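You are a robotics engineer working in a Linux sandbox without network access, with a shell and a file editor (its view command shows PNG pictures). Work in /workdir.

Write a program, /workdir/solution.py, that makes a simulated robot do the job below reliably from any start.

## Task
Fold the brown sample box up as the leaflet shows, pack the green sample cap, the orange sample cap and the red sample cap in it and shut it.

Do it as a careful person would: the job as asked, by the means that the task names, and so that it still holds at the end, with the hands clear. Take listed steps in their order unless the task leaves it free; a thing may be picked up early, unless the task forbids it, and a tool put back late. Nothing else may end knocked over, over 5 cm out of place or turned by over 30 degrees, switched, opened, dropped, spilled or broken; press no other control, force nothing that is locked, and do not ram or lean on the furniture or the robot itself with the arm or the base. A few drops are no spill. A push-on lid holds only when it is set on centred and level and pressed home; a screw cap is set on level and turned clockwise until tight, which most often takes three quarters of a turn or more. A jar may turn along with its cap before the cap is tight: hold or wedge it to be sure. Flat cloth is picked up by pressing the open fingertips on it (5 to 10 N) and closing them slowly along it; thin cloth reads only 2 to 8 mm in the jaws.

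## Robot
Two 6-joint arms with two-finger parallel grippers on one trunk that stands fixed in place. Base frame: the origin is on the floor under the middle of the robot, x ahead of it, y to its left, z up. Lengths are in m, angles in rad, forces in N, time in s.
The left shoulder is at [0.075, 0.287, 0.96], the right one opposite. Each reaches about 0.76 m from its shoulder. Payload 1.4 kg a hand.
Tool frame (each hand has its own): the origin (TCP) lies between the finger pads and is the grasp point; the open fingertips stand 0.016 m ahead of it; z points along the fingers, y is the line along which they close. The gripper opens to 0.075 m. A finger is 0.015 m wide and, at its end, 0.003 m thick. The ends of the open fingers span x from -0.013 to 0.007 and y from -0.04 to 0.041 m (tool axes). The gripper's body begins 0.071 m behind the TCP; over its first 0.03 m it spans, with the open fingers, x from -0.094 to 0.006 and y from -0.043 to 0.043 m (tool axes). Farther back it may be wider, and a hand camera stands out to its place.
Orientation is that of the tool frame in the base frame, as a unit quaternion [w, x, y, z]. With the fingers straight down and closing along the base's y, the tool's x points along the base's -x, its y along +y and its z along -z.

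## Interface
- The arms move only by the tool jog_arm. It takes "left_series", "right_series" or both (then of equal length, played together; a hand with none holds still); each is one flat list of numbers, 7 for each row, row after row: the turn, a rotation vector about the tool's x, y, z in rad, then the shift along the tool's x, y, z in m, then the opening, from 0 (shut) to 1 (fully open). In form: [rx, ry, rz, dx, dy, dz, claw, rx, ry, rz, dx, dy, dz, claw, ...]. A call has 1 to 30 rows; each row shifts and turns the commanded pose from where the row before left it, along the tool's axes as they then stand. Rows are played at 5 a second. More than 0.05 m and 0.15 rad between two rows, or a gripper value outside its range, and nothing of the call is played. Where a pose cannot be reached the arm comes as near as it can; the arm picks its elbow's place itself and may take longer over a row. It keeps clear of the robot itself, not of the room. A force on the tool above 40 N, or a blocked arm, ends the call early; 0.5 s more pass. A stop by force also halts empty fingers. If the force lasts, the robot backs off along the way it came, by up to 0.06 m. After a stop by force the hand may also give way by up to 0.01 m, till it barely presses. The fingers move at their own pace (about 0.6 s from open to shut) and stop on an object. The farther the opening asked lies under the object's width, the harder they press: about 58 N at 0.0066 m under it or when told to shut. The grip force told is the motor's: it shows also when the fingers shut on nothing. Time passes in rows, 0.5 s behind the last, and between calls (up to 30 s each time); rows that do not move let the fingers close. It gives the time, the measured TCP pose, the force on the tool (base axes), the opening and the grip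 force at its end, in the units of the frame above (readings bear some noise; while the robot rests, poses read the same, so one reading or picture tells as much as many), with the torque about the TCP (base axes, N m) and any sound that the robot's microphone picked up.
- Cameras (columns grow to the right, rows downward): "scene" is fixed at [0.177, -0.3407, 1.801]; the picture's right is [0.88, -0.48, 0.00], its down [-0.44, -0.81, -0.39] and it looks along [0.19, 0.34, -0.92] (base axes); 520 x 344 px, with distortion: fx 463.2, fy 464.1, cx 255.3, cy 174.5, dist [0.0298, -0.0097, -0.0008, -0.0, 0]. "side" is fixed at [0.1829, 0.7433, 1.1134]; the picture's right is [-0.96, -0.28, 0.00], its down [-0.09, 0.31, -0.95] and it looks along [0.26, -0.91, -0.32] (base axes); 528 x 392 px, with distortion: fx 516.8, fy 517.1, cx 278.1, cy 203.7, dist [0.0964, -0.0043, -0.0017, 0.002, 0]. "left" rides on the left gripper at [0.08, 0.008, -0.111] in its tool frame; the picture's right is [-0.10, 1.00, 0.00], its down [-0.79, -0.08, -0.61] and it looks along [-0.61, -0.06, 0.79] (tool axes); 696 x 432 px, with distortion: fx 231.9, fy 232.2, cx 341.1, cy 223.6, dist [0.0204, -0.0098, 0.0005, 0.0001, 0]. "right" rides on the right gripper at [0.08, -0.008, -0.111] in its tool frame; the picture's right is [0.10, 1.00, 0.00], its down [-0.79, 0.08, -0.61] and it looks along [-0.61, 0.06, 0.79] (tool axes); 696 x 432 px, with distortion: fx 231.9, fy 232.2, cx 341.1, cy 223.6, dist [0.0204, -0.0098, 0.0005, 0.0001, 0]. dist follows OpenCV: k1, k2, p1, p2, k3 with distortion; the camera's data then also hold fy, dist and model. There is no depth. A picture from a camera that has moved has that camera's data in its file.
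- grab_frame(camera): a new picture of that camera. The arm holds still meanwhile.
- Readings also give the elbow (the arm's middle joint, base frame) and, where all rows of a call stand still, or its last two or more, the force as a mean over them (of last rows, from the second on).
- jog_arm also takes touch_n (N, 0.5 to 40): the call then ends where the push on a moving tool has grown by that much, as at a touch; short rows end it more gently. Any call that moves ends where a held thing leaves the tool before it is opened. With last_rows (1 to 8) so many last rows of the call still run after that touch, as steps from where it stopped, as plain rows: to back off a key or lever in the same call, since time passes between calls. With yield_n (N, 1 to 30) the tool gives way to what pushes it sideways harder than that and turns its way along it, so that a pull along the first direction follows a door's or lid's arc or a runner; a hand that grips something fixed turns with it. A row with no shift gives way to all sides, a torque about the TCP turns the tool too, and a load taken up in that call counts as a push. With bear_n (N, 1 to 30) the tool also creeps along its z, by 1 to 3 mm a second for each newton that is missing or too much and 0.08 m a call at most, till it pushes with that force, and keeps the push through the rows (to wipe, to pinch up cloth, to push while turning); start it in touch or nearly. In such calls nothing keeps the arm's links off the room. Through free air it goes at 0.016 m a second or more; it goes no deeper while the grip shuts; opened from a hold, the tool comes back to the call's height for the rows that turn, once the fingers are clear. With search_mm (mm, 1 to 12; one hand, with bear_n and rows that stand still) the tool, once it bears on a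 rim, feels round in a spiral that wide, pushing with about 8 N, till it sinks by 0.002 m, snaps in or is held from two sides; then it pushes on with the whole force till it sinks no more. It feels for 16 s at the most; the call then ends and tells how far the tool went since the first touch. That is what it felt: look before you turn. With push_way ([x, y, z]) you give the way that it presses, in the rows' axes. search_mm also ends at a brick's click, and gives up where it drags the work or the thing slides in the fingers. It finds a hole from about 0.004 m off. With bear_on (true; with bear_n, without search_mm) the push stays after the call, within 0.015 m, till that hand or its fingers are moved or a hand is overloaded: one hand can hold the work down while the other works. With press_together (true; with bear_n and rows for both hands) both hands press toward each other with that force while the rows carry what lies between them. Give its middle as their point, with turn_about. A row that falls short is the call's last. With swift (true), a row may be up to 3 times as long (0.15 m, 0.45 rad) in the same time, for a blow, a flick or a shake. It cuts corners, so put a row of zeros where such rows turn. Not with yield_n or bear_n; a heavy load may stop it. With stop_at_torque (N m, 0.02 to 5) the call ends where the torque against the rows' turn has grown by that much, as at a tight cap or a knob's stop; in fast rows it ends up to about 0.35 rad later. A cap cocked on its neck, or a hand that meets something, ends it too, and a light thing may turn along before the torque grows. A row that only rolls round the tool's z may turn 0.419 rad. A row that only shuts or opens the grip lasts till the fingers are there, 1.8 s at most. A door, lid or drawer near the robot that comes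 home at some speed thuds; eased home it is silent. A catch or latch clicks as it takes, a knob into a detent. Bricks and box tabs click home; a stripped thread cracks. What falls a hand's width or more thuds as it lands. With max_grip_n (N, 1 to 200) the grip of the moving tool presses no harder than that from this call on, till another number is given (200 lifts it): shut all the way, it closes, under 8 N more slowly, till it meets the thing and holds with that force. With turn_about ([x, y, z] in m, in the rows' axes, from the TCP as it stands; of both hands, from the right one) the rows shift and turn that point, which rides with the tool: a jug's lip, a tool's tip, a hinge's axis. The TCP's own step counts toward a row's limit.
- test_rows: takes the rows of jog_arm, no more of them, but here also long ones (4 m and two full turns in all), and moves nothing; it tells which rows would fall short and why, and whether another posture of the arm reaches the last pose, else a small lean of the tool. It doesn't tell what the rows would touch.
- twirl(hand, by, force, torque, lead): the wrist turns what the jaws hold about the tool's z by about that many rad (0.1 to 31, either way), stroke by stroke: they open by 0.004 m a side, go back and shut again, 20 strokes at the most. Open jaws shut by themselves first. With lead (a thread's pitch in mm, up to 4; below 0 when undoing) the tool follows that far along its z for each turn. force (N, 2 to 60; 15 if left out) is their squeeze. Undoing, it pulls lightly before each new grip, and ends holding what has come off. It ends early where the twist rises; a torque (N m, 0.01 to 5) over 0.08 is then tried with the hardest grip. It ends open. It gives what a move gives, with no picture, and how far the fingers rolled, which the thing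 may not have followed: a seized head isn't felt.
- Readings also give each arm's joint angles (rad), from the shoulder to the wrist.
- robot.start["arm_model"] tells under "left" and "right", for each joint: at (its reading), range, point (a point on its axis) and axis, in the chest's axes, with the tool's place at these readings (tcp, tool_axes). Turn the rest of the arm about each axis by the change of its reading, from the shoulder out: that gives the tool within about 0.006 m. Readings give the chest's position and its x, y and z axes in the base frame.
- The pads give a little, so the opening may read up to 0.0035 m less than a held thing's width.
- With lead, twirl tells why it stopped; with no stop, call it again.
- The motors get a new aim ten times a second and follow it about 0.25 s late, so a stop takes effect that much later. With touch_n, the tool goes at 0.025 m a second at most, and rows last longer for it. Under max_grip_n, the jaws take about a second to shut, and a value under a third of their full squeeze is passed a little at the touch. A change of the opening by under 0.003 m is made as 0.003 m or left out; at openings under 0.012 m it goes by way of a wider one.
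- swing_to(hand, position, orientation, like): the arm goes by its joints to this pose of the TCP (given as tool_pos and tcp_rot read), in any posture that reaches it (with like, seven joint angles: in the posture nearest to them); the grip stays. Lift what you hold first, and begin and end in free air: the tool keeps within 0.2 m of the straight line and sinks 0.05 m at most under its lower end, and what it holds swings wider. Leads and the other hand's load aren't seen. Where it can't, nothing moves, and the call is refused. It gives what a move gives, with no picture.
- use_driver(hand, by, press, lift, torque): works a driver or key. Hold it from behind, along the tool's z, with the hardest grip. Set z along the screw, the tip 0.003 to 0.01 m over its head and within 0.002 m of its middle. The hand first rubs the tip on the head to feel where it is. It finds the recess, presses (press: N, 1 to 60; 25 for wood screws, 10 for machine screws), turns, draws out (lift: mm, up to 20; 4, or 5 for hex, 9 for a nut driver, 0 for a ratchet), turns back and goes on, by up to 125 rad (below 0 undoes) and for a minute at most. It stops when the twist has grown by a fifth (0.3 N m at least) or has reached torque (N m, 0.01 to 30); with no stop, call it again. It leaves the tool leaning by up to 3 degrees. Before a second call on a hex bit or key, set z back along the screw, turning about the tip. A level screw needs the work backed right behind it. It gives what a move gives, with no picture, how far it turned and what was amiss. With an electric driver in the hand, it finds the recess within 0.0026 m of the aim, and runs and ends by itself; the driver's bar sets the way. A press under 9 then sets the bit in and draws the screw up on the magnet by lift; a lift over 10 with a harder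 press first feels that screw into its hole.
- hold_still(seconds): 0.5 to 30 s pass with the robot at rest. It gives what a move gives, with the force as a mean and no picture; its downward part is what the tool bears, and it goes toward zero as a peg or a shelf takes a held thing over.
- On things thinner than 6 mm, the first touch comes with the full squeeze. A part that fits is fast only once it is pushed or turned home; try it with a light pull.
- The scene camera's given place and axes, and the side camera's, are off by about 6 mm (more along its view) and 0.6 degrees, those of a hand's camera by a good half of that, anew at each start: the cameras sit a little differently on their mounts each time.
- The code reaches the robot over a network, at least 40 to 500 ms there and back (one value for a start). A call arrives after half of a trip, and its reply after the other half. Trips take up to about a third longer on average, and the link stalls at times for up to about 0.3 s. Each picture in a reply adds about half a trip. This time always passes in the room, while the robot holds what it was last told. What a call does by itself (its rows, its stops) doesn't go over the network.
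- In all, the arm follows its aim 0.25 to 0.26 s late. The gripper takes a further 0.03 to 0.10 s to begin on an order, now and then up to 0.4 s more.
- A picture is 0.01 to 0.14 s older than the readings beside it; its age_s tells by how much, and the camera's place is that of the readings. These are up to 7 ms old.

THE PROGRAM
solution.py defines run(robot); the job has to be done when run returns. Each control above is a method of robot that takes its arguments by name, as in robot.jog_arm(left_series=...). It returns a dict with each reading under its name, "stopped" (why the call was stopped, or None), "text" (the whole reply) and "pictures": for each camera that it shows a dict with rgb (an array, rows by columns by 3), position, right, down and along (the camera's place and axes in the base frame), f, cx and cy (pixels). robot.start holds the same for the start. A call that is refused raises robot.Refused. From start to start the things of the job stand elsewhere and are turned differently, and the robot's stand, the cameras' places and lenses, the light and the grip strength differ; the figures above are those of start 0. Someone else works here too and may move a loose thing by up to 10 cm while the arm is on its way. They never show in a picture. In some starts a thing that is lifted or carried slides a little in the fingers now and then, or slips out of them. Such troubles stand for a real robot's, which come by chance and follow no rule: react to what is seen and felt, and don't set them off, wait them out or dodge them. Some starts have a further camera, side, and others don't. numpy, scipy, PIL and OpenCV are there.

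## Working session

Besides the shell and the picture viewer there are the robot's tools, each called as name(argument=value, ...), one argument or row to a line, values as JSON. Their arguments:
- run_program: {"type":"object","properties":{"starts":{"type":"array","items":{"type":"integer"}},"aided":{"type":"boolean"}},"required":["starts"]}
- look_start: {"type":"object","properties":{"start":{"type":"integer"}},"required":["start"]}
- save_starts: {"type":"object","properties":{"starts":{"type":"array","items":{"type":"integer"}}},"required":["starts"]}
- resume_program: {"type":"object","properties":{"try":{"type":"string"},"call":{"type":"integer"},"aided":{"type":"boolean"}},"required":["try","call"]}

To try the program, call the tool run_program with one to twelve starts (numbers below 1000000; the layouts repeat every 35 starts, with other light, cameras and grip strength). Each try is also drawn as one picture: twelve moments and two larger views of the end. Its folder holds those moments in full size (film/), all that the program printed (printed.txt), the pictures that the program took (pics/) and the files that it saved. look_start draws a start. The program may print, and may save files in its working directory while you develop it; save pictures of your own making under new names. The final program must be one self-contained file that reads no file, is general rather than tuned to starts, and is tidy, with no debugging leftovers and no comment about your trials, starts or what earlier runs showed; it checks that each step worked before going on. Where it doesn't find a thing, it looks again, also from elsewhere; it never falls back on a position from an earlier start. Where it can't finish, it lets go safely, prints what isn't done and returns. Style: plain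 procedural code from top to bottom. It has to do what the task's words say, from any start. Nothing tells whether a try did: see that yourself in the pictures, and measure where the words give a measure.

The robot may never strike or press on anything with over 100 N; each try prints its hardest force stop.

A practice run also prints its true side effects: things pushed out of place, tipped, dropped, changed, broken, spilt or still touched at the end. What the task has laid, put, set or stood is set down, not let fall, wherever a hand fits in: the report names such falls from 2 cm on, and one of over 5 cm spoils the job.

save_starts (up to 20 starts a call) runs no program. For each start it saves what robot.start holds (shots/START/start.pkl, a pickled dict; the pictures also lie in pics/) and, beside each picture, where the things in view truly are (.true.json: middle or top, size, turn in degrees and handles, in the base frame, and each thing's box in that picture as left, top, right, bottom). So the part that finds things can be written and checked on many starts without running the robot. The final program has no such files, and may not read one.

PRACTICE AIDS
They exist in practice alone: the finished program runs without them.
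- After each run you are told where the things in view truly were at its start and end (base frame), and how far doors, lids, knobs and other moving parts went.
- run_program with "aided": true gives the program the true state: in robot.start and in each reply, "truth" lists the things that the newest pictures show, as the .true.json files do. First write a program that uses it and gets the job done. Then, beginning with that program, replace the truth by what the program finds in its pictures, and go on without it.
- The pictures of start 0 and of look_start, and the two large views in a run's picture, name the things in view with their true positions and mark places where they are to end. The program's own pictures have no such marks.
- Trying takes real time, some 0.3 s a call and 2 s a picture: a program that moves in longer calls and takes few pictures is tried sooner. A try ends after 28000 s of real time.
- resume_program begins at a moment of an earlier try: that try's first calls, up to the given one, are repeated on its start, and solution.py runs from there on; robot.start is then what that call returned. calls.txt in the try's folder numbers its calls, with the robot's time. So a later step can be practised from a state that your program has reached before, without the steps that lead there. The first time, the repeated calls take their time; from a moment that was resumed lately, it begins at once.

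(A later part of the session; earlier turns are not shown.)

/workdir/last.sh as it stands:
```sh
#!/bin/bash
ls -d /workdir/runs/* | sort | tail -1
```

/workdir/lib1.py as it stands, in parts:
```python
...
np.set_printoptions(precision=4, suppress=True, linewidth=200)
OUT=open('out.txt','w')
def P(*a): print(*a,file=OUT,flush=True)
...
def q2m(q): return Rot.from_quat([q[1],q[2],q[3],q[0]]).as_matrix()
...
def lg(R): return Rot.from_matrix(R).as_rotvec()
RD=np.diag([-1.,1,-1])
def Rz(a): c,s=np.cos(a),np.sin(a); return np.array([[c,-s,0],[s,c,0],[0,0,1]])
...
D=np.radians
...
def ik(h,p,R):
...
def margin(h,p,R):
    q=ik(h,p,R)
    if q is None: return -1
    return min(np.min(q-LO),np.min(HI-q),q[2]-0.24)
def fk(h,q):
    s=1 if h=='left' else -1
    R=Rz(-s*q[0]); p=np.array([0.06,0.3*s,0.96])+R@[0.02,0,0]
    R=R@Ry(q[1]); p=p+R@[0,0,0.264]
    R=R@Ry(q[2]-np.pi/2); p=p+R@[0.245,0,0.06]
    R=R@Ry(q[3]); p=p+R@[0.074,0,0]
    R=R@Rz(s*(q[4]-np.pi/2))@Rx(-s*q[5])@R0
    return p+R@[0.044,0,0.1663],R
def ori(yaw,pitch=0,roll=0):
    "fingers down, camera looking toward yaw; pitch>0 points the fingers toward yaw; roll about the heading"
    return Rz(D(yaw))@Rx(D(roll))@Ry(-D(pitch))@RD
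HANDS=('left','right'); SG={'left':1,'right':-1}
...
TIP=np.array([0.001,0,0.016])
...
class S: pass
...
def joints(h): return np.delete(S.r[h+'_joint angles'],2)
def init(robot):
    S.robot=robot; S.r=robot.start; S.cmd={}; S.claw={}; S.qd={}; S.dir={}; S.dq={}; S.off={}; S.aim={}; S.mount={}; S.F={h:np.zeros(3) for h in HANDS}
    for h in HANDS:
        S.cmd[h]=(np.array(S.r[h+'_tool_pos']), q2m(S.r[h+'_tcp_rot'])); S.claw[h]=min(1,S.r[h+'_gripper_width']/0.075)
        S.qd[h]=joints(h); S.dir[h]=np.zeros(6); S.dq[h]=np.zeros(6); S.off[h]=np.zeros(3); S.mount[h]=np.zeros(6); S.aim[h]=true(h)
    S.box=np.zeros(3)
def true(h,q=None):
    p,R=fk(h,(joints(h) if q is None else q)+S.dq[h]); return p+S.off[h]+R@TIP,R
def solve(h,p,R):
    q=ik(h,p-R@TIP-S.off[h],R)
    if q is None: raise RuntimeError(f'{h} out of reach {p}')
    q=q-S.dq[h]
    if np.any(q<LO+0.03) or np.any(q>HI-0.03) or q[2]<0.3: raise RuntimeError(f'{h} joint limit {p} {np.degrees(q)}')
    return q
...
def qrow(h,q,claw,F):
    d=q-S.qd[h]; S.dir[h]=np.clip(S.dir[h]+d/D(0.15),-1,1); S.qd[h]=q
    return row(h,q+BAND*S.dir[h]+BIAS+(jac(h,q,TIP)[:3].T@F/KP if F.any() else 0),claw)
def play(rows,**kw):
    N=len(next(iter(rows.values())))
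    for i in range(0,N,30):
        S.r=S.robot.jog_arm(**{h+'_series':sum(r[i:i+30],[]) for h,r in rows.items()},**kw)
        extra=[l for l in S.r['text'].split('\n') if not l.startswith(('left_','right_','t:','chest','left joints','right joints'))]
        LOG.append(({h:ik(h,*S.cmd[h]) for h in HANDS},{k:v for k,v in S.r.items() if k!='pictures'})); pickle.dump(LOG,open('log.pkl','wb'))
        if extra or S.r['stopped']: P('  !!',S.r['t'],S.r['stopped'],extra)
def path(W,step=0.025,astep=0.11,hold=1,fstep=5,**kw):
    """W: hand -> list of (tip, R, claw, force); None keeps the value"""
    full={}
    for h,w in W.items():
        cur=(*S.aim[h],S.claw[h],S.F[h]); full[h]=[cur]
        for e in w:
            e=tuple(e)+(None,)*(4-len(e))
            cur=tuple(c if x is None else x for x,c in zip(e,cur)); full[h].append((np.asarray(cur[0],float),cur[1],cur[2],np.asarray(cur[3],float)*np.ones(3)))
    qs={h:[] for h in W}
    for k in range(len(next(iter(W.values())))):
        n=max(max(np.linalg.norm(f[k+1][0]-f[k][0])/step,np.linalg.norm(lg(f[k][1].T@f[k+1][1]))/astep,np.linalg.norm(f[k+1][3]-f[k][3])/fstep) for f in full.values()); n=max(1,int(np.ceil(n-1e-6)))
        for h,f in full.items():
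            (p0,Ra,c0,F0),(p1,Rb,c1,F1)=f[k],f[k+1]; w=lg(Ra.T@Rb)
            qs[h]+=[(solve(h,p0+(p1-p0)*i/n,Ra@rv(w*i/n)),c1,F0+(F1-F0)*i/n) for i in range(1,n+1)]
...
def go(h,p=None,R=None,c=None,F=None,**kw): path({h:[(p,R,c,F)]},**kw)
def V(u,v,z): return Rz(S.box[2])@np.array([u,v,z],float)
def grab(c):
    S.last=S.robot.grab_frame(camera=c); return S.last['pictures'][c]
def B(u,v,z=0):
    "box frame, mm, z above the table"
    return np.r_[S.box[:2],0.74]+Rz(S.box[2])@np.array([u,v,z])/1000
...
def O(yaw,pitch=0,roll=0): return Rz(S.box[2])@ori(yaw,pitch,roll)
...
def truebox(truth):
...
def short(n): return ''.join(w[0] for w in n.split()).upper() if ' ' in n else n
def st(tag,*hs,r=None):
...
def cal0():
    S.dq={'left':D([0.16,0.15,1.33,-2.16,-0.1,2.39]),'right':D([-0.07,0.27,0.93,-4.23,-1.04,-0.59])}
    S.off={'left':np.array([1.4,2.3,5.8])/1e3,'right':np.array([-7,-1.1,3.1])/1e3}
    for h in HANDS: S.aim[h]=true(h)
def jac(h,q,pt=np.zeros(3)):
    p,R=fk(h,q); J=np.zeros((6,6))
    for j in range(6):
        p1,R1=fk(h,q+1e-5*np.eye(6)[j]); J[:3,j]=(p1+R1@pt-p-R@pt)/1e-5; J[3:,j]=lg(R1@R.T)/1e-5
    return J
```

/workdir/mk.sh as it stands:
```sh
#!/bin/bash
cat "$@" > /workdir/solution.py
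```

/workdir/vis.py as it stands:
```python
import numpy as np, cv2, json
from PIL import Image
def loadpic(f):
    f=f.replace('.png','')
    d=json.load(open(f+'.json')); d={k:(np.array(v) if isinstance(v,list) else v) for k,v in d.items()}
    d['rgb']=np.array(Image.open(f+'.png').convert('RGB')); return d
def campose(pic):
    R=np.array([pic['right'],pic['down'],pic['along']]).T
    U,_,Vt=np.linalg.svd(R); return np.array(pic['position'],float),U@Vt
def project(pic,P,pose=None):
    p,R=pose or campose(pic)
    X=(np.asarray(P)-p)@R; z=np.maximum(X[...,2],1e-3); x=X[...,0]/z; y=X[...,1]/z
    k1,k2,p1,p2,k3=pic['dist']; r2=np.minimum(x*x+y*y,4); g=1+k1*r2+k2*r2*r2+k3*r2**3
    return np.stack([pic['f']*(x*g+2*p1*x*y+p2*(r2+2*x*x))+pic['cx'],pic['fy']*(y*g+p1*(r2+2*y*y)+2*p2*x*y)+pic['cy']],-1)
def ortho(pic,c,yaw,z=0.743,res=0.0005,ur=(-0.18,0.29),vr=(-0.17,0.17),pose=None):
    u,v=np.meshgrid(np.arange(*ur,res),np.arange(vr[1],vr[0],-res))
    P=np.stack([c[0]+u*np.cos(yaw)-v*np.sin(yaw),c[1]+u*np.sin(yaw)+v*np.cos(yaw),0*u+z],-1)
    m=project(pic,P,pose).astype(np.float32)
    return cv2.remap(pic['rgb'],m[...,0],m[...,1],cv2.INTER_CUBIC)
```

```bash
cd /workdir; python - <<'E'
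s=open('lib1.py').read()
s=s.replace("S.mount={}; S.F=","S.mount={}; S.pt={h:TIP for h in HANDS}; S.F=")
s=s.replace("return p+S.off[h]+R@TIP,R","return p+S.off[h]+R@S.pt[h],R")
s=s.replace("q=ik(h,p-R@TIP-S.off[h],R)","q=ik(h,p-R@S.pt[h]-S.off[h],R)")
s=s.replace("jac(h,q,TIP)","jac(h,q,S.pt[h])")
s+='''def use(h,y=0,x=1,z=16):
    pt=np.array([x,y,z])/1e3; p,R=S.aim[h]; S.aim[h]=(p+R@(pt-S.pt[h]),R); S.pt[h]=pt
'''
open('lib1.py','w').write(s)
E
cat > exp/e8.py <<'E'
def run(robot):
    init(robot); cal0(); S.box=truebox(robot.start['truth'])
    for h,s,grip,vin in (('left',1,10,78),('right',-1,14,88)):
        w=142.5+4-vin-1.5
        use(h,-s*(w/2+1.5))
        go(h,B(0,s*vin,25),O(0,0,-s*4),w/75,hold=4); st('above',h)
        go(h,B(0,s*vin,3),hold=1,step=0.01)
        go(h,F=V(0,0,-18),hold=3); st('press',h)
        go(h,c=0,hold=8,max_grip_n=grip); st('pinch',h); grab(h)
        w=S.r[h+'_gripper_width']*1e3
        vin=142.5-w-1.5
        for th in (4,8,14,20,30,40,50,60):
            e=np.array([101.5+41*np.cos(D(th))+1.2*np.sin(D(th))-vin,41*np.sin(D(th))-1.5-1.2*np.cos(D(th))])
            use(h,-s*(np.hypot(*e)-1.5)/2-s*1.5)
            go(h,B(0,s*vin,3),O(0,0,s*np.degrees(np.arctan2(e[1],e[0]))),astep=0.03,hold=1); st(f'th{th}',h)
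            if th in (14,40): grab('side' if s>0 else h)
        go(h,c=0.9,hold=4,max_grip_n=200); st('open',h)
        go(h,F=0); go(h,B(0,s*70,60),hold=2); st('up',h); grab('side')
        go(h,B(0,s*170,120),O(0,0,0),hold=10); st('wait',h); grab(h)
E
./mk.sh lib1.py exp/e8.py
```

```text
(no output)
```

run_program(
  starts=[0],
  aided=true,
)

```text
start 0: the program crashed; ended at 31 s after 14 calls; force stops 0; side effects: sample pack is still touched; picture: runs/010_start0/film.png
truly, at the start (base frame, m): brown sample box middle [0.378, 0.014, 0.741], turned -88.0 degrees; sample cap middle [0.31, 0.229, 0.753], turned -104.0 degrees; brown sample box inside top [0.38, 0.014, 0.743], turned -88.0 degrees; sample cap middle [0.351, -0.22, 0.753], turned 77.0 degrees; sample cap middle [0.515, -0.219, 0.753], turned 14.0 degrees; brown sample box left front ear middle [0.285, 0.133, 0.741], turned to 0.0 degrees (shut 90.0, open 0.0); brown sample box wall top middle [0.267, 0.01, 0.741], turned to -0.0 degrees (shut 90.0, open 0.0); brown sample box inner wall middle [0.244, 0.009, 0.741], turned to 0.0 degrees (shut 90.0, open 0.0); brown sample box front wall middle [0.291, 0.011, 0.741], turned to -0.0 degrees (shut 90.0, open 0.0); brown sample box left side middle [0.374, 0.136, 0.741], turned to 0.0 degrees (shut 90.0, open 0.0); brown sample box right front ear middle [0.294, -0.111, 0.741], turned to 0.0 degrees (shut 90.0, open 0.0); brown sample box left back ear middle [0.46, 0.139, 0.741], turned to 0.0 degrees (shut 90.0, open 0.0); brown sample box back wall middle [0.465, 0.017, 0.741], turned to -0.0 degrees (shut 90.0, open 0.0); brown sample box right side middle [0.383, -0.108, 0.741], turned to 0.0 degrees (shut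 90.0, open 0.0); brown sample box right back ear middle [0.469, -0.104, 0.741], turned to 0.0 degrees (shut 90.0, open 0.0); brown sample box left lid wing middle [0.546, 0.133, 0.741], turned to 0.0 degrees (shut 90.0, open 0.0)
truly, at the end (base frame, m): brown sample box middle [0.38, 0.025, 0.741], turned -88.0 degrees; sample cap middle [0.31, 0.229, 0.753], turned -104.0 degrees; brown sample box inside top [0.382, 0.025, 0.743], turned -88.0 degrees; sample cap middle [0.351, -0.22, 0.753], turned 77.0 degrees; sample cap middle [0.515, -0.219, 0.753], turned 14.0 degrees; brown sample box left side middle [0.376, 0.147, 0.742], turned to 1.2 degrees (shut 90.0, open 0.0); brown sample box left front ear middle [0.287, 0.144, 0.742], turned to 0.0 degrees (shut 90.0, open 0.0); brown sample box left back ear middle [0.462, 0.15, 0.742], turned to 0.4 degrees (shut 90.0, open 0.0); brown sample box front wall middle [0.293, 0.022, 0.742], turned to 0.1 degrees (shut 90.0, open 0.0); brown sample box back wall middle [0.467, 0.028, 0.742], turned to 0.1 degrees (shut 90.0, open 0.0); brown sample box wall top middle [0.269, 0.021, 0.742], turned to -0.0 degrees (shut 90.0, open 0.0); brown sample box inner wall middle [0.246, 0.02, 0.742], turned to -0.0 degrees (shut 90.0, open 0.0); brown sample box left lid wing middle [0.548, 0.143, 0.742], turned to 0.0 degrees (shut 90.0, open 0.0); brown sample box lid middle [0.549, 0.031, 0.742], turned to -0.1 degrees (shut 90.0, open 0.0); brown sample box right side middle [0.384, -0.097, 0.742], turned to 0.0 degrees (shut 90.0, open 0.0); brown sample box right front ear middle [0.296, -0.1, 0.742], turned to 0.0 degrees (shut 90.0, open 0.0)
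truly, parts that move: brown sample box left front ear turns from 90 (shut) to 0 (open) degrees: 0 at the start, 0 to 0 on the way, 0 at the end; brown sample box wall top turns from 90 (shut) to 0 (open) degrees: -0 at the start, -0 to -0 on the way, -0 at the end; brown sample box inner wall turns from 90 (shut) to 0 (open) degrees: 0 at the start, 0 to 0 on the way, -0 at the end; brown sample box front wall turns from 90 (shut) to 0 (open) degrees: -0 at the start, -0 to 0.1 on the way, 0.1 at the end; brown sample box left side turns from 90 (shut) to 0 (open) degrees: 0 at the start, 0 to 13.7 on the way, 1.2 at the end; brown sample box right front ear turns from 90 (shut) to 0 (open) degrees: 0 at the start, 0 to 0 on the way, 0 at the end; brown sample box left back ear turns from 90 (shut) to 0 (open) degrees: 0 at the start, 0 to 0.4 on the way, 0.4 at the end; brown sample box back wall turns from 90 (shut) to 0 (open) degrees: -0 at the start, -0 to 0.2 on the way, 0.1 at the end
Traceback (most recent call last):
  File "solution.py", line 157, in run
    go(h,B(0,s*vin,3),O(0,0,s*np.degrees(np.arctan2(e[1],e[0]))),astep=0.03,hold=1); st(f'th{th}',h)
    ~~^^^^^^^^^^^^^^^^^^^^^^^^^^^^^^^^^^^^^^^^^^^^^^^^^^^^^^^^^^^^^^^^^^^^^^^^^^^^^
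  File "solution.py", line 101, in go
    def go(h,p=None,R=None,c=None,F=None,**kw): path({h:[(p,R,c,F)]},**kw)
                                                ~~~~^^^^^^^^^^^^^^^^^^^^^^
  File "solution.py", line 97, in path
    qs[h]+=[(solve(h,p0+(p1-p0)*i/n,Ra@rv(w*i/n)),c1,F0+(F1-F0)*i/n) for i in range(1,n+1)]
             ~~~~~^^^^^^^^^^^^^^^^^^^^^^^^^^^^^^^
  File "solution.py", line 66, in solve
    if np.any(q<LO+0.03) or np.any(q>HI-0.03) or q[2]<0.3: raise RuntimeError(f'{h} joint limit {p} {np.degrees(q)}')
                                                           ^^^^^^^^^^^^^^^^^^^^^^^^^^^^^^^^^^^^^^^^^^^^^^^^^^^^^^^^^^
RuntimeError: left joint limit [0.3748 0.1024 0.7432] [ 39.2103  70.6467  52.5403  86.9632 119.0887  46.9925]
```

```bash
cd /workdir; cat $(./last.sh)/out.txt
```

```text
above      t4 l[ 2.1 76.5 25.2] e[ 2.1 -1.5  0.2] r[-0.  -0.2 -0.1] w67 F[-4.  2.  1.]  box[0. 0.] 0.0
press      t8 l[-5.7 80.6  1.5] e[-5.7  2.6 -1.5] r[ 1.   0.7 -0.4] w67 F[-2. -3. 23.]  box[0. 0.] 0.0
pinch      t15 l[-5.1 84.3  1.1] e[-5.1  6.3 -1.9] r[ 1.6  0.8 -0.4] w53 F[-1. -0. 23.]  box[-0.  3.] -0.1
th4        t18 l[-5.4 89.6  0.8] e[-5.4  1.6 -2.2] r[-0.   1.5 -0.6] w53 F[-3.  1. 18.] LS4 box[-0.  3.] -0.1
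th8        t19 l[-4.9 89.   1.6] e[-4.9  1.  -1.4] r[-0.4  1.1 -0.6] w53 F[-3.  3. 19.] LS7 box[-0.  3.] -0.1
th14       t21 l[-4.6 89.9  1.4] e[-4.6  1.9 -1.6] r[ 0.3  1.4 -0.4] w49 F[-3.  2. 19.] LS12 box[0. 2.] -0.3
th20       t24 l[-4.8 90.   0.7] e[-4.8  2.  -2.3] r[ 0.4  1.3 -0.3] w49 F[-4.  2. 16.] LS14 box[0. 2.] -0.3
th30       t26 l[-0.9 79.4 -4.9] e[-0.9 -8.6 -7.9] r[-1.1 -0.   0.7] w10 F[-3. -0. 16.] LS1 box[2. 8.] -0.3
th40       t28 l[ 0.6 78.5 -9. ] e[  0.6  -9.5 -12. ] r[-1.5 -0.3  0.6] w0 F[-4.  2. 16.] LS1 box[ 3. 11.] -0.3
th50       t31 l[ -0.1  80.1 -11.9] e[ -0.1  -7.9 -14.9] r[-1.5 -0.5  0.5] w0 F[-5.  4. 15.] LS1 box[ 3. 11.] -0.3
```

```bash
cd /workdir; ls runs/010_start0/pics; python - <<'E'
from PIL import Image
import glob
fs=sorted(glob.glob('runs/010_start0/pics/*.png'))
a=Image.open([f for f in fs if 'left' in f][-1]).crop((240,130,460,260)).resize((880,520),Image.LANCZOS)
b=Image.open([f for f in fs if 'side' in f][-1]).crop((200,230,420,360)).resize((880,520),Image.LANCZOS)
m=Image.new('RGB',(880,1040)); m.paste(a,(0,0)); m.paste(b,(0,520)); m.save('v/m.png')
E
```

```text
000_left.json
000_left.png
000_right.json
000_right.png
000_scene.json
000_scene.png
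000_side.json
000_side.png
007_left.json
007_left.png
012_side.json
012_side.png
017_side.json
017_side.png
```

View /workdir/v/m.png

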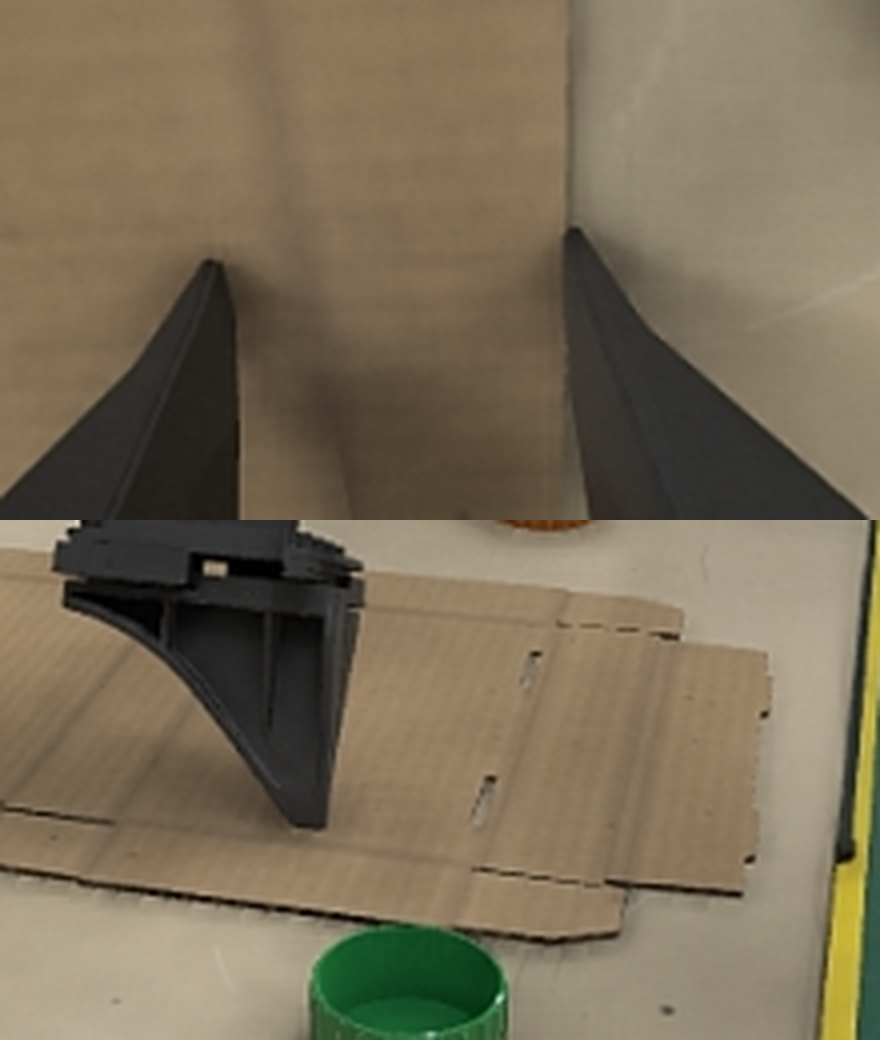

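```bash
cd /workdir; cat >> lib1.py <<'E'
def ang(n):
    T=[t['now'] for t in S.r.get('truth',[]) if t['name'][17:]==n]
    return T[0] if T else None
E
cat > exp/e9.py <<'E'
def pinch(h,s,grip,press,vin,pitch,astep,thmax=36):
    w=142.5+4-vin-1.5
    use(h,-s*(w/2+1.5))
    go(h,B(0,s*vin,20),O(0,pitch,-s*4),w/75,hold=3,max_grip_n=200)
    go(h,B(0,s*vin,3),hold=1,step=0.01)
    go(h,F=V(0,0,-press),hold=3); st('press',h)
    go(h,c=0,hold=5,max_grip_n=grip); st('pinch',h)
    w=S.r[h+'_gripper_width']*1e3
    use(h,-s*(w/2+1.5)); p=S.aim[h][0]
    vin=142.5-w-1.5; th=thmax
    e=np.array([101.5+41*np.cos(D(th))+1.2*np.sin(D(th))-vin,41*np.sin(D(th))-1.5-1.2*np.cos(D(th))])
    go(h,p,O(0,pitch,s*np.degrees(np.arctan2(e[1],e[0]))),astep=astep,hold=0); st(f'th{th}',h)
    go(h,c=0.95,hold=2,max_grip_n=200)
    go(h,F=0,fstep=10); go(h,p+[0,0,0.04],hold=1); st('up',h)
def run(robot):
    init(robot); cal0(); S.box=truebox(robot.start['truth'])
    for h,s,n in (('left',1,'left side'),('right',-1,'right side')):
        for grip,press,vin,pitch,astep in ([(10,18,76,0,0.1),(18,28,76,0,0.1),(6,18,76,0,0.1),(14,25,76,10,0.1)] if s>0 else [(25,30,76,0,0.1),(14,25,76,0,0.05),(14,25,86,0,0.1),(14,25,76,10,0.1)]):
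            P('--',h,grip,press,vin,pitch,astep)
            pinch(h,s,grip,press,vin,pitch,astep); grab('side'); grab('scene'); go(h); S.box=truebox(S.r['truth'])
            if (ang(n) or 0)>8: break
        go(h,B(0,s*170,150),O(0,0,0),hold=10); st('wait',h); grab(h)
E
./mk.sh lib1.py exp/e9.py
```

```text
(no output)
```

run_program(
  starts=[0],
  aided=true,
)

```text
start 0: the program crashed; ended at 64 s after 28 calls; force stops 1, the hardest at 40 N; side effects: none; picture: runs/011_start0/film.png
truly, at the start (base frame, m): brown sample box middle [0.378, 0.014, 0.741], turned -88.0 degrees; sample cap middle [0.31, 0.229, 0.753], turned -104.0 degrees; brown sample box inside top [0.38, 0.014, 0.743], turned -88.0 degrees; sample cap middle [0.351, -0.22, 0.753], turned 77.0 degrees; sample cap middle [0.515, -0.219, 0.753], turned 14.0 degrees; brown sample box left front ear middle [0.285, 0.133, 0.741], turned to 0.0 degrees (shut 90.0, open 0.0); brown sample box wall top middle [0.267, 0.01, 0.741], turned to -0.0 degrees (shut 90.0, open 0.0); brown sample box inner wall middle [0.244, 0.009, 0.741], turned to 0.0 degrees (shut 90.0, open 0.0); brown sample box front wall middle [0.291, 0.011, 0.741], turned to -0.0 degrees (shut 90.0, open 0.0); brown sample box left side middle [0.374, 0.136, 0.741], turned to 0.0 degrees (shut 90.0, open 0.0); brown sample box right front ear middle [0.294, -0.111, 0.741], turned to 0.0 degrees (shut 90.0, open 0.0); brown sample box left back ear middle [0.46, 0.139, 0.741], turned to 0.0 degrees (shut 90.0, open 0.0); brown sample box back wall middle [0.465, 0.017, 0.741], turned to -0.0 degrees (shut 90.0, open 0.0); brown sample box right side middle [0.383, -0.108, 0.741], turned to 0.0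 degrees (shut 90.0, open 0.0); brown sample box right back ear middle [0.469, -0.104, 0.741], turned to 0.0 degrees (shut 90.0, open 0.0); brown sample box left lid wing middle [0.546, 0.133, 0.741], turned to 0.0 degrees (shut 90.0, open 0.0)
truly, at the end (base frame, m): brown sample box middle [0.378, 0.011, 0.741], turned -88.0 degrees; sample cap middle [0.31, 0.229, 0.753], turned -104.0 degrees; brown sample box inside top [0.38, 0.011, 0.743], turned -88.0 degrees; sample cap middle [0.351, -0.22, 0.753], turned 77.0 degrees; sample cap middle [0.515, -0.219, 0.753], turned 14.0 degrees; brown sample box right side middle [0.383, -0.111, 0.742], turned to 0.6 degrees (shut 90.0, open 0.0); brown sample box right back ear middle [0.469, -0.107, 0.742], turned to 0.2 degrees (shut 90.0, open 0.0); brown sample box right front ear middle [0.294, -0.114, 0.742], turned to 0.2 degrees (shut 90.0, open 0.0); brown sample box back wall middle [0.465, 0.015, 0.742], turned to 0.1 degrees (shut 90.0, open 0.0); brown sample box front wall middle [0.291, 0.008, 0.742], turned to 0.1 degrees (shut 90.0, open 0.0); brown sample box wall top middle [0.267, 0.007, 0.742], turned to -0.0 degrees (shut 90.0, open 0.0); brown sample box right lid wing middle [0.554, -0.094, 0.742], turned to -0.0 degrees (shut 90.0, open 0.0); brown sample box left side middle [0.373, 0.133, 0.746], turned to 11.3 degrees (shut 90.0, open 0.0); brown sample box inner wall middle [0.244, 0.006, 0.742], turned to -0.0 degrees (shut 90.0, open 0.0); brown sample box left front ear middle [0.285, 0.129, 0.746], turned to -0.0 degrees (shut 90.0, open 0.0); brown sample box left back ear middle [0.46, 0.136, 0.746], turned to 0.1 degrees (shut 90.0, open 0.0)
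truly, parts that move: brown sample box left front ear turns from 90 (shut) to 0 (open) degrees: 0 at the start, 0 to 0 on the way, -0 at the end; brown sample box wall top turns from 90 (shut) to 0 (open) degrees: -0 at the start, -0 to -0 on the way, -0 at the end; brown sample box inner wall turns from 90 (shut) to 0 (open) degrees: 0 at the start, 0 to 0 on the way, -0 at the end; brown sample box front wall turns from 90 (shut) to 0 (open) degrees: -0 at the start, -0 to 0.1 on the way, 0.1 at the end; brown sample box left side turns from 90 (shut) to 0 (open) degrees: 0 at the start, 0 to 11.4 on the way, 11.3 at the end; brown sample box right front ear turns from 90 (shut) to 0 (open) degrees: 0 at the start, 0 to 0.2 on the way, 0.2 at the end; brown sample box left back ear turns from 90 (shut) to 0 (open) degrees: 0 at the start, 0 to 0.1 on the way, 0.1 at the end; brown sample box back wall turns from 90 (shut) to 0 (open) degrees: -0 at the start, -0 to 0.1 on the way, 0.1 at the end
Traceback (most recent call last):
  File "solution.py", line 165, in run
    pinch(h,s,grip,press,vin,pitch,astep); grab('side'); grab('scene'); go(h); S.box=truebox(S.r['truth'])
    ~~~~~^^^^^^^^^^^^^^^^^^^^^^^^^^^^^^^^
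  File "solution.py", line 157, in pinch
    go(h,p,O(0,pitch,s*np.degrees(np.arctan2(e[1],e[0]))),astep=astep,hold=0); st(f'th{th}',h)
    ~~^^^^^^^^^^^^^^^^^^^^^^^^^^^^^^^^^^^^^^^^^^^^^^^^^^^^^^^^^^^^^^^^^^^^^^^
  File "solution.py", line 101, in go
    def go(h,p=None,R=None,c=None,F=None,**kw): path({h:[(p,R,c,F)]},**kw)
                                                ~~~~^^^^^^^^^^^^^^^^^^^^^^
  File "solution.py", line 97, in path
    qs[h]+=[(solve(h,p0+(p1-p0)*i/n,Ra@rv(w*i/n)),c1,F0+(F1-F0)*i/n) for i in range(1,n+1)]
             ~~~~~^^^^^^^^^^^^^^^^^^^^^^^^^^^^^^^
  File "solution.py", line 66, in solve
    if np.any(q<LO+0.03) or np.any(q>HI-0.03) or q[2]<0.3: raise RuntimeError(f'{h} joint limit {p} {np.degrees(q)}')
                                                           ^^^^^^^^^^^^^^^^^^^^^^^^^^^^^^^^^^^^^^^^^^^^^^^^^^^^^^^^^^
RuntimeError: right joint limit [ 0.3825 -0.0989  0.7406] [ 40.6562  77.4469  41.1286  91.0218 120.5101  46.0567]
```

```bash
cd /workdir; cat $(./last.sh)/out.txt
```

```text
-- left 10 18 76 0 0.1
press      t7 l[-3.6 78.6  1.7] e[-3.6  2.6 -1.3] r[ 1.2  0.3 -0.2] w68 F[-1. -3. 22.]  box[0. 0.] 0.0
pinch      t14 l[-3.2 82.4  0.9] e[-3.2  6.4 -2.1] r[ 1.8  0.4 -0.2] w58 F[-1. -1. 23.]  box[-0.  3.] -0.2
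th36       t17 l[-2.6 79.7 -2.4] e[-2.6 -1.7 -5. ] r[ 0.2  0.1 -0. ] w36 F[-3.  1. 16.] LS11 box[0. 4.] -0.3
up         t23 l[ 3.8 83.2 45.1] e[3.8 1.8 2.5] r[ 0.7 -1.1 -0.2] w71 F[-1.  2. -2.] LS11 box[ 0. -0.] -0.3
wait       t30 l[ -2.5 170.4 151.9] e[-2.5  0.4  1.9] r[-0.1  0.1 -0.2] w71 F[ 4. -1.  0.] LS11 box[0. 0.] 0.0
-- right 25 30 76 0 0.1
press      t40 r[ -6.6 -84.4  -6. ] e[-6.6 -8.4 -9. ] r[-2.5  0.6 -0.4] w69 F[-1. -0. 32.] LS11 box[ 0. -0.] -0.0
  !! 40.9 stopped in row 1 (right hand): the force on the tool passed its limit at 40 N (the readings are from after the stop); the commanded pose is now the measured one ['stops so far: 1, the hardest at 40 N', 'stopped in row 1 (right hand): the force on the tool passed its limit at 40 N (the readings are from after the stop); the commanded pose is now the measured one']
pinch      t41 r[ -1.6 -80.4  -0.6] e[-1.6 -4.4 -3.6] r[-1.6 -0.1 -0.4] w65 F[-1. -1. 34.] LS11 box[-0. -2.] 0.1
  !! 43.0 None ['stops so far: 1, the hardest at 40 N']
th36       t43 r[ 34.3 -32.6   7.5] e[34.3 45.5  4.7] r[12.3 -5.  -3.1] w33 F[-5. -4.  0.] LS11 RS1 box[-0. -3.] 0.3
  !! 45.0 None ['stops so far: 1, the hardest at 40 N']
  !! 46.8 None ['stops so far: 1, the hardest at 40 N']
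  !! 48.2 None ['stops so far: 1, the hardest at 40 N']
up         t48 r[ 24.3 -54.9 126.8] e[24.3 23.1 83.9] r[ 9.9 -3.1 -1.2] w71 F[-2. -0. -2.] LS11 RS1 box[-0. -3.] 0.3
  !! 50.8 None ['stops so far: 1, the hardest at 40 N']
-- right 14 25 76 0 0.05
  !! 53.2 None ['stops so far: 1, the hardest at 40 N']
  !! 54.7 None ['stops so far: 1, the hardest at 40 N']
  !! 57.4 None ['stops so far: 1, the hardest at 40 N']
press      t57 r[  5.1 -80.4  14.5] e[ 5.1 -4.4 11.5] r[ 0.6 -0.3 -0.2] w68 F[ 0. -1.  2.] LS11 RS1 box[0. 0.] 0.0
  !! 63.5 None ['stops so far: 1, the hardest at 40 N']
pinch      t64 r[  4.7 -80.5  14. ] e[ 4.7 -4.5 11. ] r[ 0.4 -0.4  0.1] w0 F[-0. -0.  2.] LS11 RS1 box[0. 0.] 0.0
```

```bash
cd /workdir; ls runs/011_start0/film runs/011_start0/pics; cat runs/011_start0/calls.txt | head -20
```

```text
runs/011_start0/film:
00_0s.png
01_5s.png
02_14s.png
03_20s.png
04_24s.png
05_30s.png
06_41s.png
07_47s.png
08_49s.png
09_55s.png
10_63s.png
11_64s.png

runs/011_start0/pics:
000_left.json
000_left.png
000_right.json
000_right.png
000_scene.json
000_scene.png
000_side.json
000_side.png
012_side.json
012_side.png
013_scene.json
013_scene.png
017_left.json
017_left.png
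029_side.json
029_side.png
030_scene.json
030_scene.png
1 3.5 s jog_arm
2 5.0 s jog_arm
3 7.4 s jog_arm
4 14.3 s jog_arm
5 17.2 s jog_arm
6 19.9 s jog_arm
7 21.4 s jog_arm
8 22.9 s jog_arm
9 23.4 s grab_frame
10 23.9 s grab_frame
11 25.5 s jog_arm
12 29.6 s jog_arm
13 30.0 s grab_frame
14 35.6 s jog_arm
15 37.1 s jog_arm
16 39.8 s jog_arm
17 40.9 s jog_arm
18 43.0 s jog_arm
19 45.0 s jog_arm
20 46.8 s jog_arm
```

View /workdir/runs/011_start0/film.png

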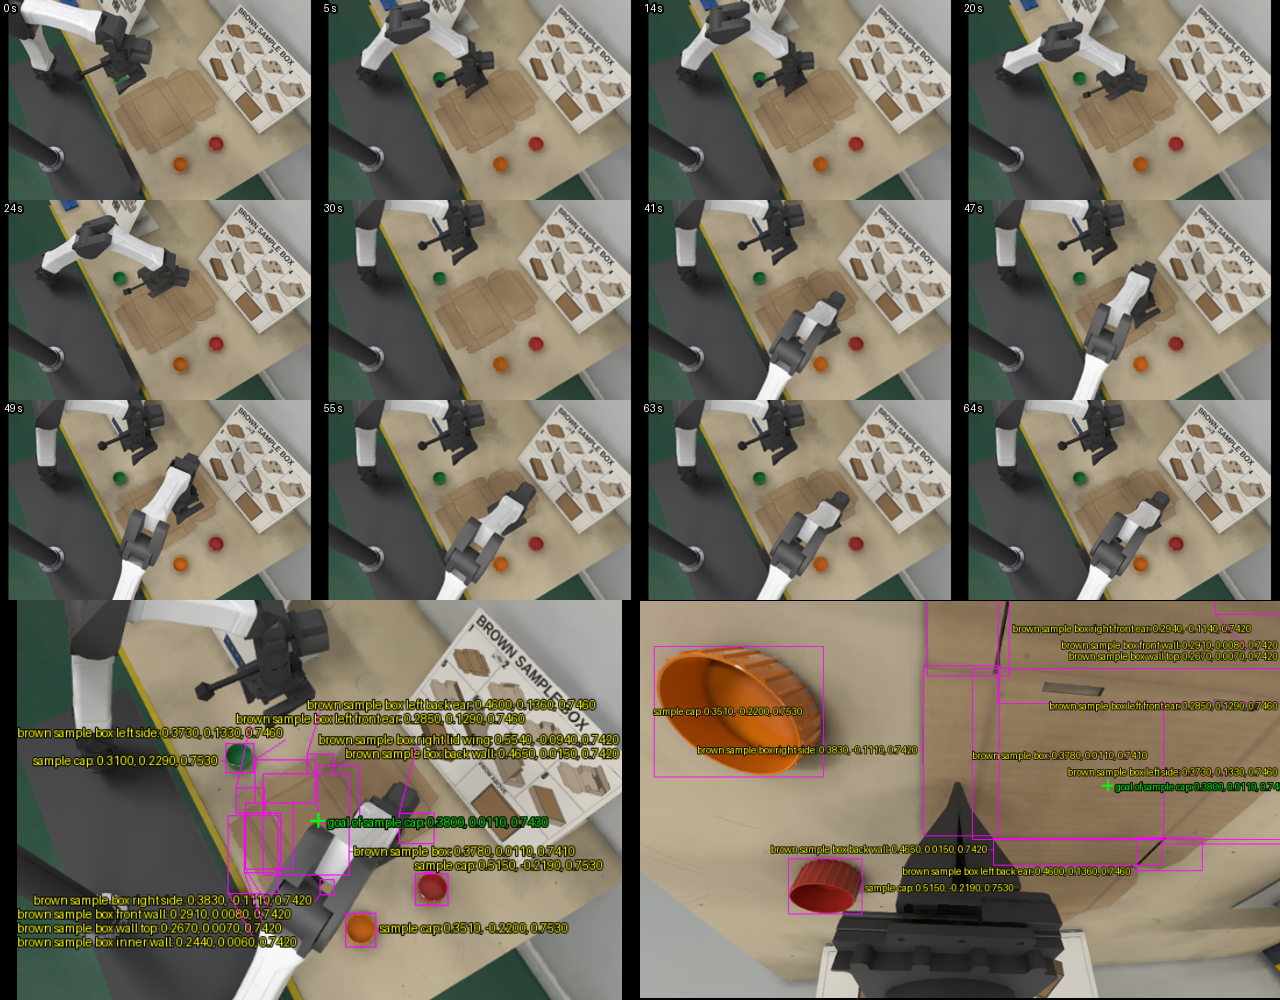

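```bash
cd /workdir; cat > t.py <<'E'
from vis import *
ims=[]
for i in range(35):
    pic=loadpic(f'shots/{i}/pics/000_scene.png')
    x,y=np.meshgrid(np.arange(0.85,0.0,-0.004),np.arange(0.55,-0.55,-0.004),indexing='ij')
    m=project(pic,np.stack([x,y,0*x+0.74],-1)).astype(np.float32)
    o=cv2.remap(pic['rgb'],m[...,0],m[...,1],cv2.INTER_LINEAR)
    for xx in (0.2,0.4,0.6):
        for yy in (-0.3,0,0.3): cv2.drawMarker(o,(int((0.55-yy)/0.004),int((0.85-xx)/0.004)),(0,0,255),cv2.MARKER_CROSS,5)
    cv2.putText(o,str(i),(2,14),0,0.5,(255,0,0),2)
    ims.append(o)
ims.append(0*o)
Image.fromarray(np.vstack([np.hstack(ims[k*6:k*6+6]) for k in range(6)])).save('v/m.png')
E
python t.py
```

```text
(no output)
```

View /workdir/v/m.png

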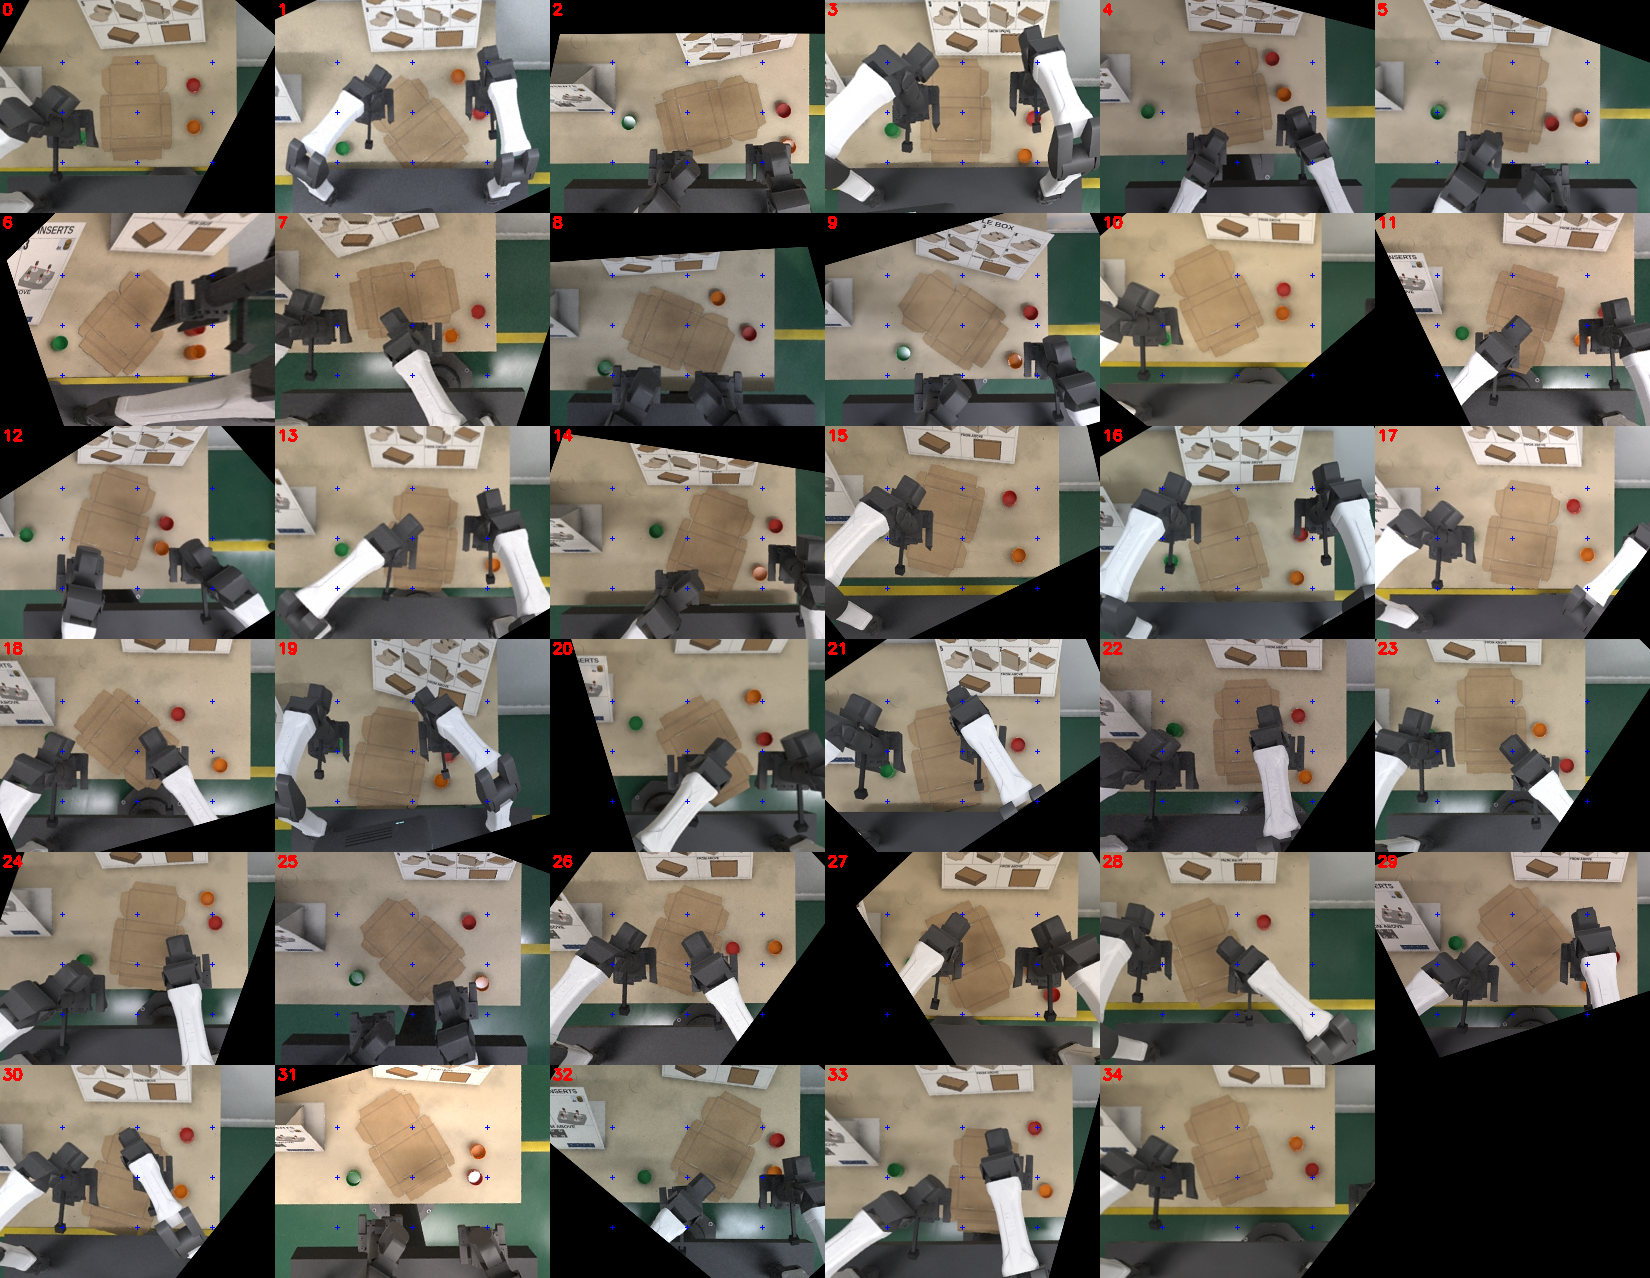

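```bash
cd /workdir
python - <<'E'
s=open('lib1.py').read()
s=s.replace("""        if extra or S.r['stopped']: P('  !!',S.r['t'],S.r['stopped'],extra)
""","""        extra=[l for l in extra if not l.startswith('stops so far')]
        if extra or S.r['stopped']: P('  !!',S.r['t'],[e[:230] for e in extra])
        if S.r['stopped']:
            for h in rows: rebase(h)
            return
def rebase(h):
    S.cmd[h]=(np.array(S.r[h+'_tool_pos']), q2m(S.r[h+'_tcp_rot'])); S.qd[h]=joints(h); S.dir[h]=np.zeros(6); S.aim[h]=true(h); S.F[h]=np.zeros(3)
""")
s=s.replace("""    play(rows,**kw)
def go""","""    play(rows,**kw)
def travel(W,hold=2,**kw):
    "joint-space move; W: hand -> (tip,R,claw)"
    q1={h:solve(h,*w[:2]) for h,w in W.items()}; q0=dict(S.qd); n=1
    for h in W:
        ps=[fk(h,q0[h]+(q1[h]-q0[h])*t) for t in np.linspace(0,1,11)]
        n=max(n,*[10*max(np.linalg.norm(b[0]-a[0])/0.04,np.linalg.norm(lg(a[1].T@b[1]))/0.125) for a,b in zip(ps,ps[1:])])
    n=int(np.ceil(n))
    rows={h:[qrow(h,q0[h]+(q1[h]-q0[h])*min(1,i/n),S.claw[h] if w[2] is None else w[2],np.zeros(3)) for i in range(1,n+1+hold)] for h,w in W.items()}
    for h,w in W.items(): S.aim[h]=(np.asarray(w[0],float),w[1]); S.F[h]=np.zeros(3)
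    play(rows,**kw)
UP=np.array([0,0,1.])
def home(*hs):
    travel({h:(np.array([0.33,SG[h]*0.30,0.90]),ori(0),None) for h in hs},hold=0)
def rebox():
    T=[]
    for c in ('side','scene'):
        grab(c); T=max(T,S.last['truth'],key=len)
    b=truebox(T); P('box',b[:2],np.degrees(b[2]).round(1),' '.join(f"{short(t['name'][17:])}{t['now']:.0f}" for t in sorted(T,key=lambda t:t['name']) if 'now' in t and abs(t['now'])>0.5)); S.box=b
def go""")
open('lib1.py','w').write(s)
E
cat > exp/p1.py <<'E'
def movecap(h,a,b,yaw0,yaw1,p0=0,p1=0):
    use(h); a=np.r_[a,0.747]; b=np.r_[b,0.748]
    travel({h:(a+0.06*UP,ori(yaw0,p0),1)})
    go(h,a,step=0.015,hold=2); st('cap',h)
    go(h,c=0,hold=5,max_grip_n=12); st('grip',h)
    path({h:[(a+0.02*UP,),(b+0.02*UP,ori(yaw1,p0)),(b,)]},hold=2); st('put',h)
    go(h,c=1,hold=2,max_grip_n=200); go(h,b+0.06*UP)
def drag(goal,press=5):
    mid0=B(52,0,3); y0=S.box[2]; S.box=np.array(goal); mid1=B(52,0,3); d=goal[2]-y0
    for h in HANDS: use(h)
    def tip(h,t): return mid0+(mid1-mid0)*t+Rz(d*(t-0.5))@np.array([-0.02,SG[h]*0.085,0])
    R={h:ori(-SG[h]*20,10,-SG[h]*15) for h in HANDS}
    travel({h:(tip(h,0)+0.04*UP,R[h],0) for h in HANDS})
    path({h:[(tip(h,0),),(None,None,None,-press*UP)] for h in HANDS},step=0.012,hold=2); st('down',*HANDS)
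    path({h:[(tip(h,t),) for t in np.linspace(0.1,1,10)] for h in HANDS},step=0.012,hold=2); st('dragged',*HANDS)
    path({h:[(true(h)[0],None,None,0),(true(h)[0]+0.05*UP,)] for h in HANDS})
def pinch(h,s,yaw,u,vin,vout,roll,grip=10,press=16,pitch=0,astep=0.1):
    "s: side; yaw 0 or 180"
    k=1 if yaw==0 else -1; w=vout-vin-1.5
    def R(r): return O(0,0,s*r)@RD@ori(yaw,pitch)
    use(h,-k*s*(w/2+1.5))
    travel({h:(B(u,s*vin,50),R(-4),w/75)},max_grip_n=200)
    path({h:[(B(u,s*vin,3),),(None,None,None,-press*UP)]},hold=2,step=0.012); st('press',h)
    go(h,c=0,hold=3,max_grip_n=grip); st('pinch',h)
    w=S.r[h+'_gripper_width']*1e3
    use(h,-k*s*(w/2+1.5)); p=S.aim[h][0]
    go(h,p,R(roll),astep=astep,hold=0); st('rolled',h)
    go(h,c=min(1,(S.r[h+'_gripper_width']*1e3+25)/75),hold=1,max_grip_n=200)
    path({h:[(None,None,None,0),(p+0.012*UP,R(0)),(p+0.05*UP,)]},fstep=10,hold=0); st('up',h)
E
cat > exp/e10.py <<'E'
def run(robot):
    init(robot); cal0(); S.box=truebox(robot.start['truth'])
    movecap('left',(0.31,0.229),(0.27,0.40),0,0)
    movecap('right',(0.351,-0.22),(0.46,-0.32),0,0)
    drag((0.385,0,D(55))); home(*HANDS); rebox()
    for h,s,yaw,u,n in (('left',1,0,0,'left side'),('right',-1,0,-25,'right side')):
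        if h=='left': yaw=180
        for i in range(5):
            th=D(ang(n) or 0); vout=101.5+41*np.cos(th)+5; vin=min(96,vout-70) if th<D(45) else 95
            P('--',h,i,vin,vout)
            pinch(h,s,yaw,u,vin,vout,22 if th<D(45) else 12,grip=10 if th<D(45) else 25); rebox()
            if th>D(45): break
        home(h)
E
./mk.sh lib1.py exp/p1.py exp/e10.py
cat > t.py <<'E'
exec(open('lib1.py').read().replace("open('out.txt','w')","None"))
S.box=np.array([0.385,0,D(55)])
for h in HANDS:
  for s in (1,-1):
    for yaw in (0,180):
      for u in (-40,0,40):
        out=[]
        for pitch in (-10,0,10):
            out.append(int(np.degrees(min(margin(h,B(u,s*110,16),O(0,0,s*r)@RD@ori(yaw,pitch)) for r in (-4,10,22)))))
        print(h,s,yaw,u,out)
E
python t.py
```

```text
left 1 0 -40 [23, 18, 12]
left 1 0 0 [29, 25, 19]
left 1 0 40 [27, 27, 26]
left 1 180 -40 [20, 24, 27]
left 1 180 0 [23, 25, 27]
left 1 180 40 [25, 26, 27]
left -1 0 -40 [-57, -57, -57]
left -1 0 0 [-57, -57, -57]
left -1 0 40 [-57, -57, -57]
left -1 180 -40 [-57, -57, -57]
left -1 180 0 [-57, -57, -57]
left -1 180 40 [-57, -57, -57]
right 1 0 -40 [24, 41, 59]
right 1 0 0 [11, 33, 52]
right 1 0 40 [-57, 20, 44]
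right 1 180 -40 [-61, -59, -58]
right 1 180 0 [-61, -60, -58]
right 1 180 40 [-61, -60, -58]
right -1 0 -40 [9, 30, 47]
right -1 0 0 [-57, 17, 39]
right -1 0 40 [-57, -57, 24]
right -1 180 -40 [-33, -38, -44]
right -1 180 0 [-35, -40, -46]
right -1 180 40 [-37, -42, -47]
```

```bash
cd /workdir; sed -i "/if h=='left': yaw=180/d; s/('right',-1,0,-25/('right',-1,0,-35/" exp/e10.py; ./mk.sh lib1.py exp/p1.py exp/e10.py
```

```text
(no output)
```

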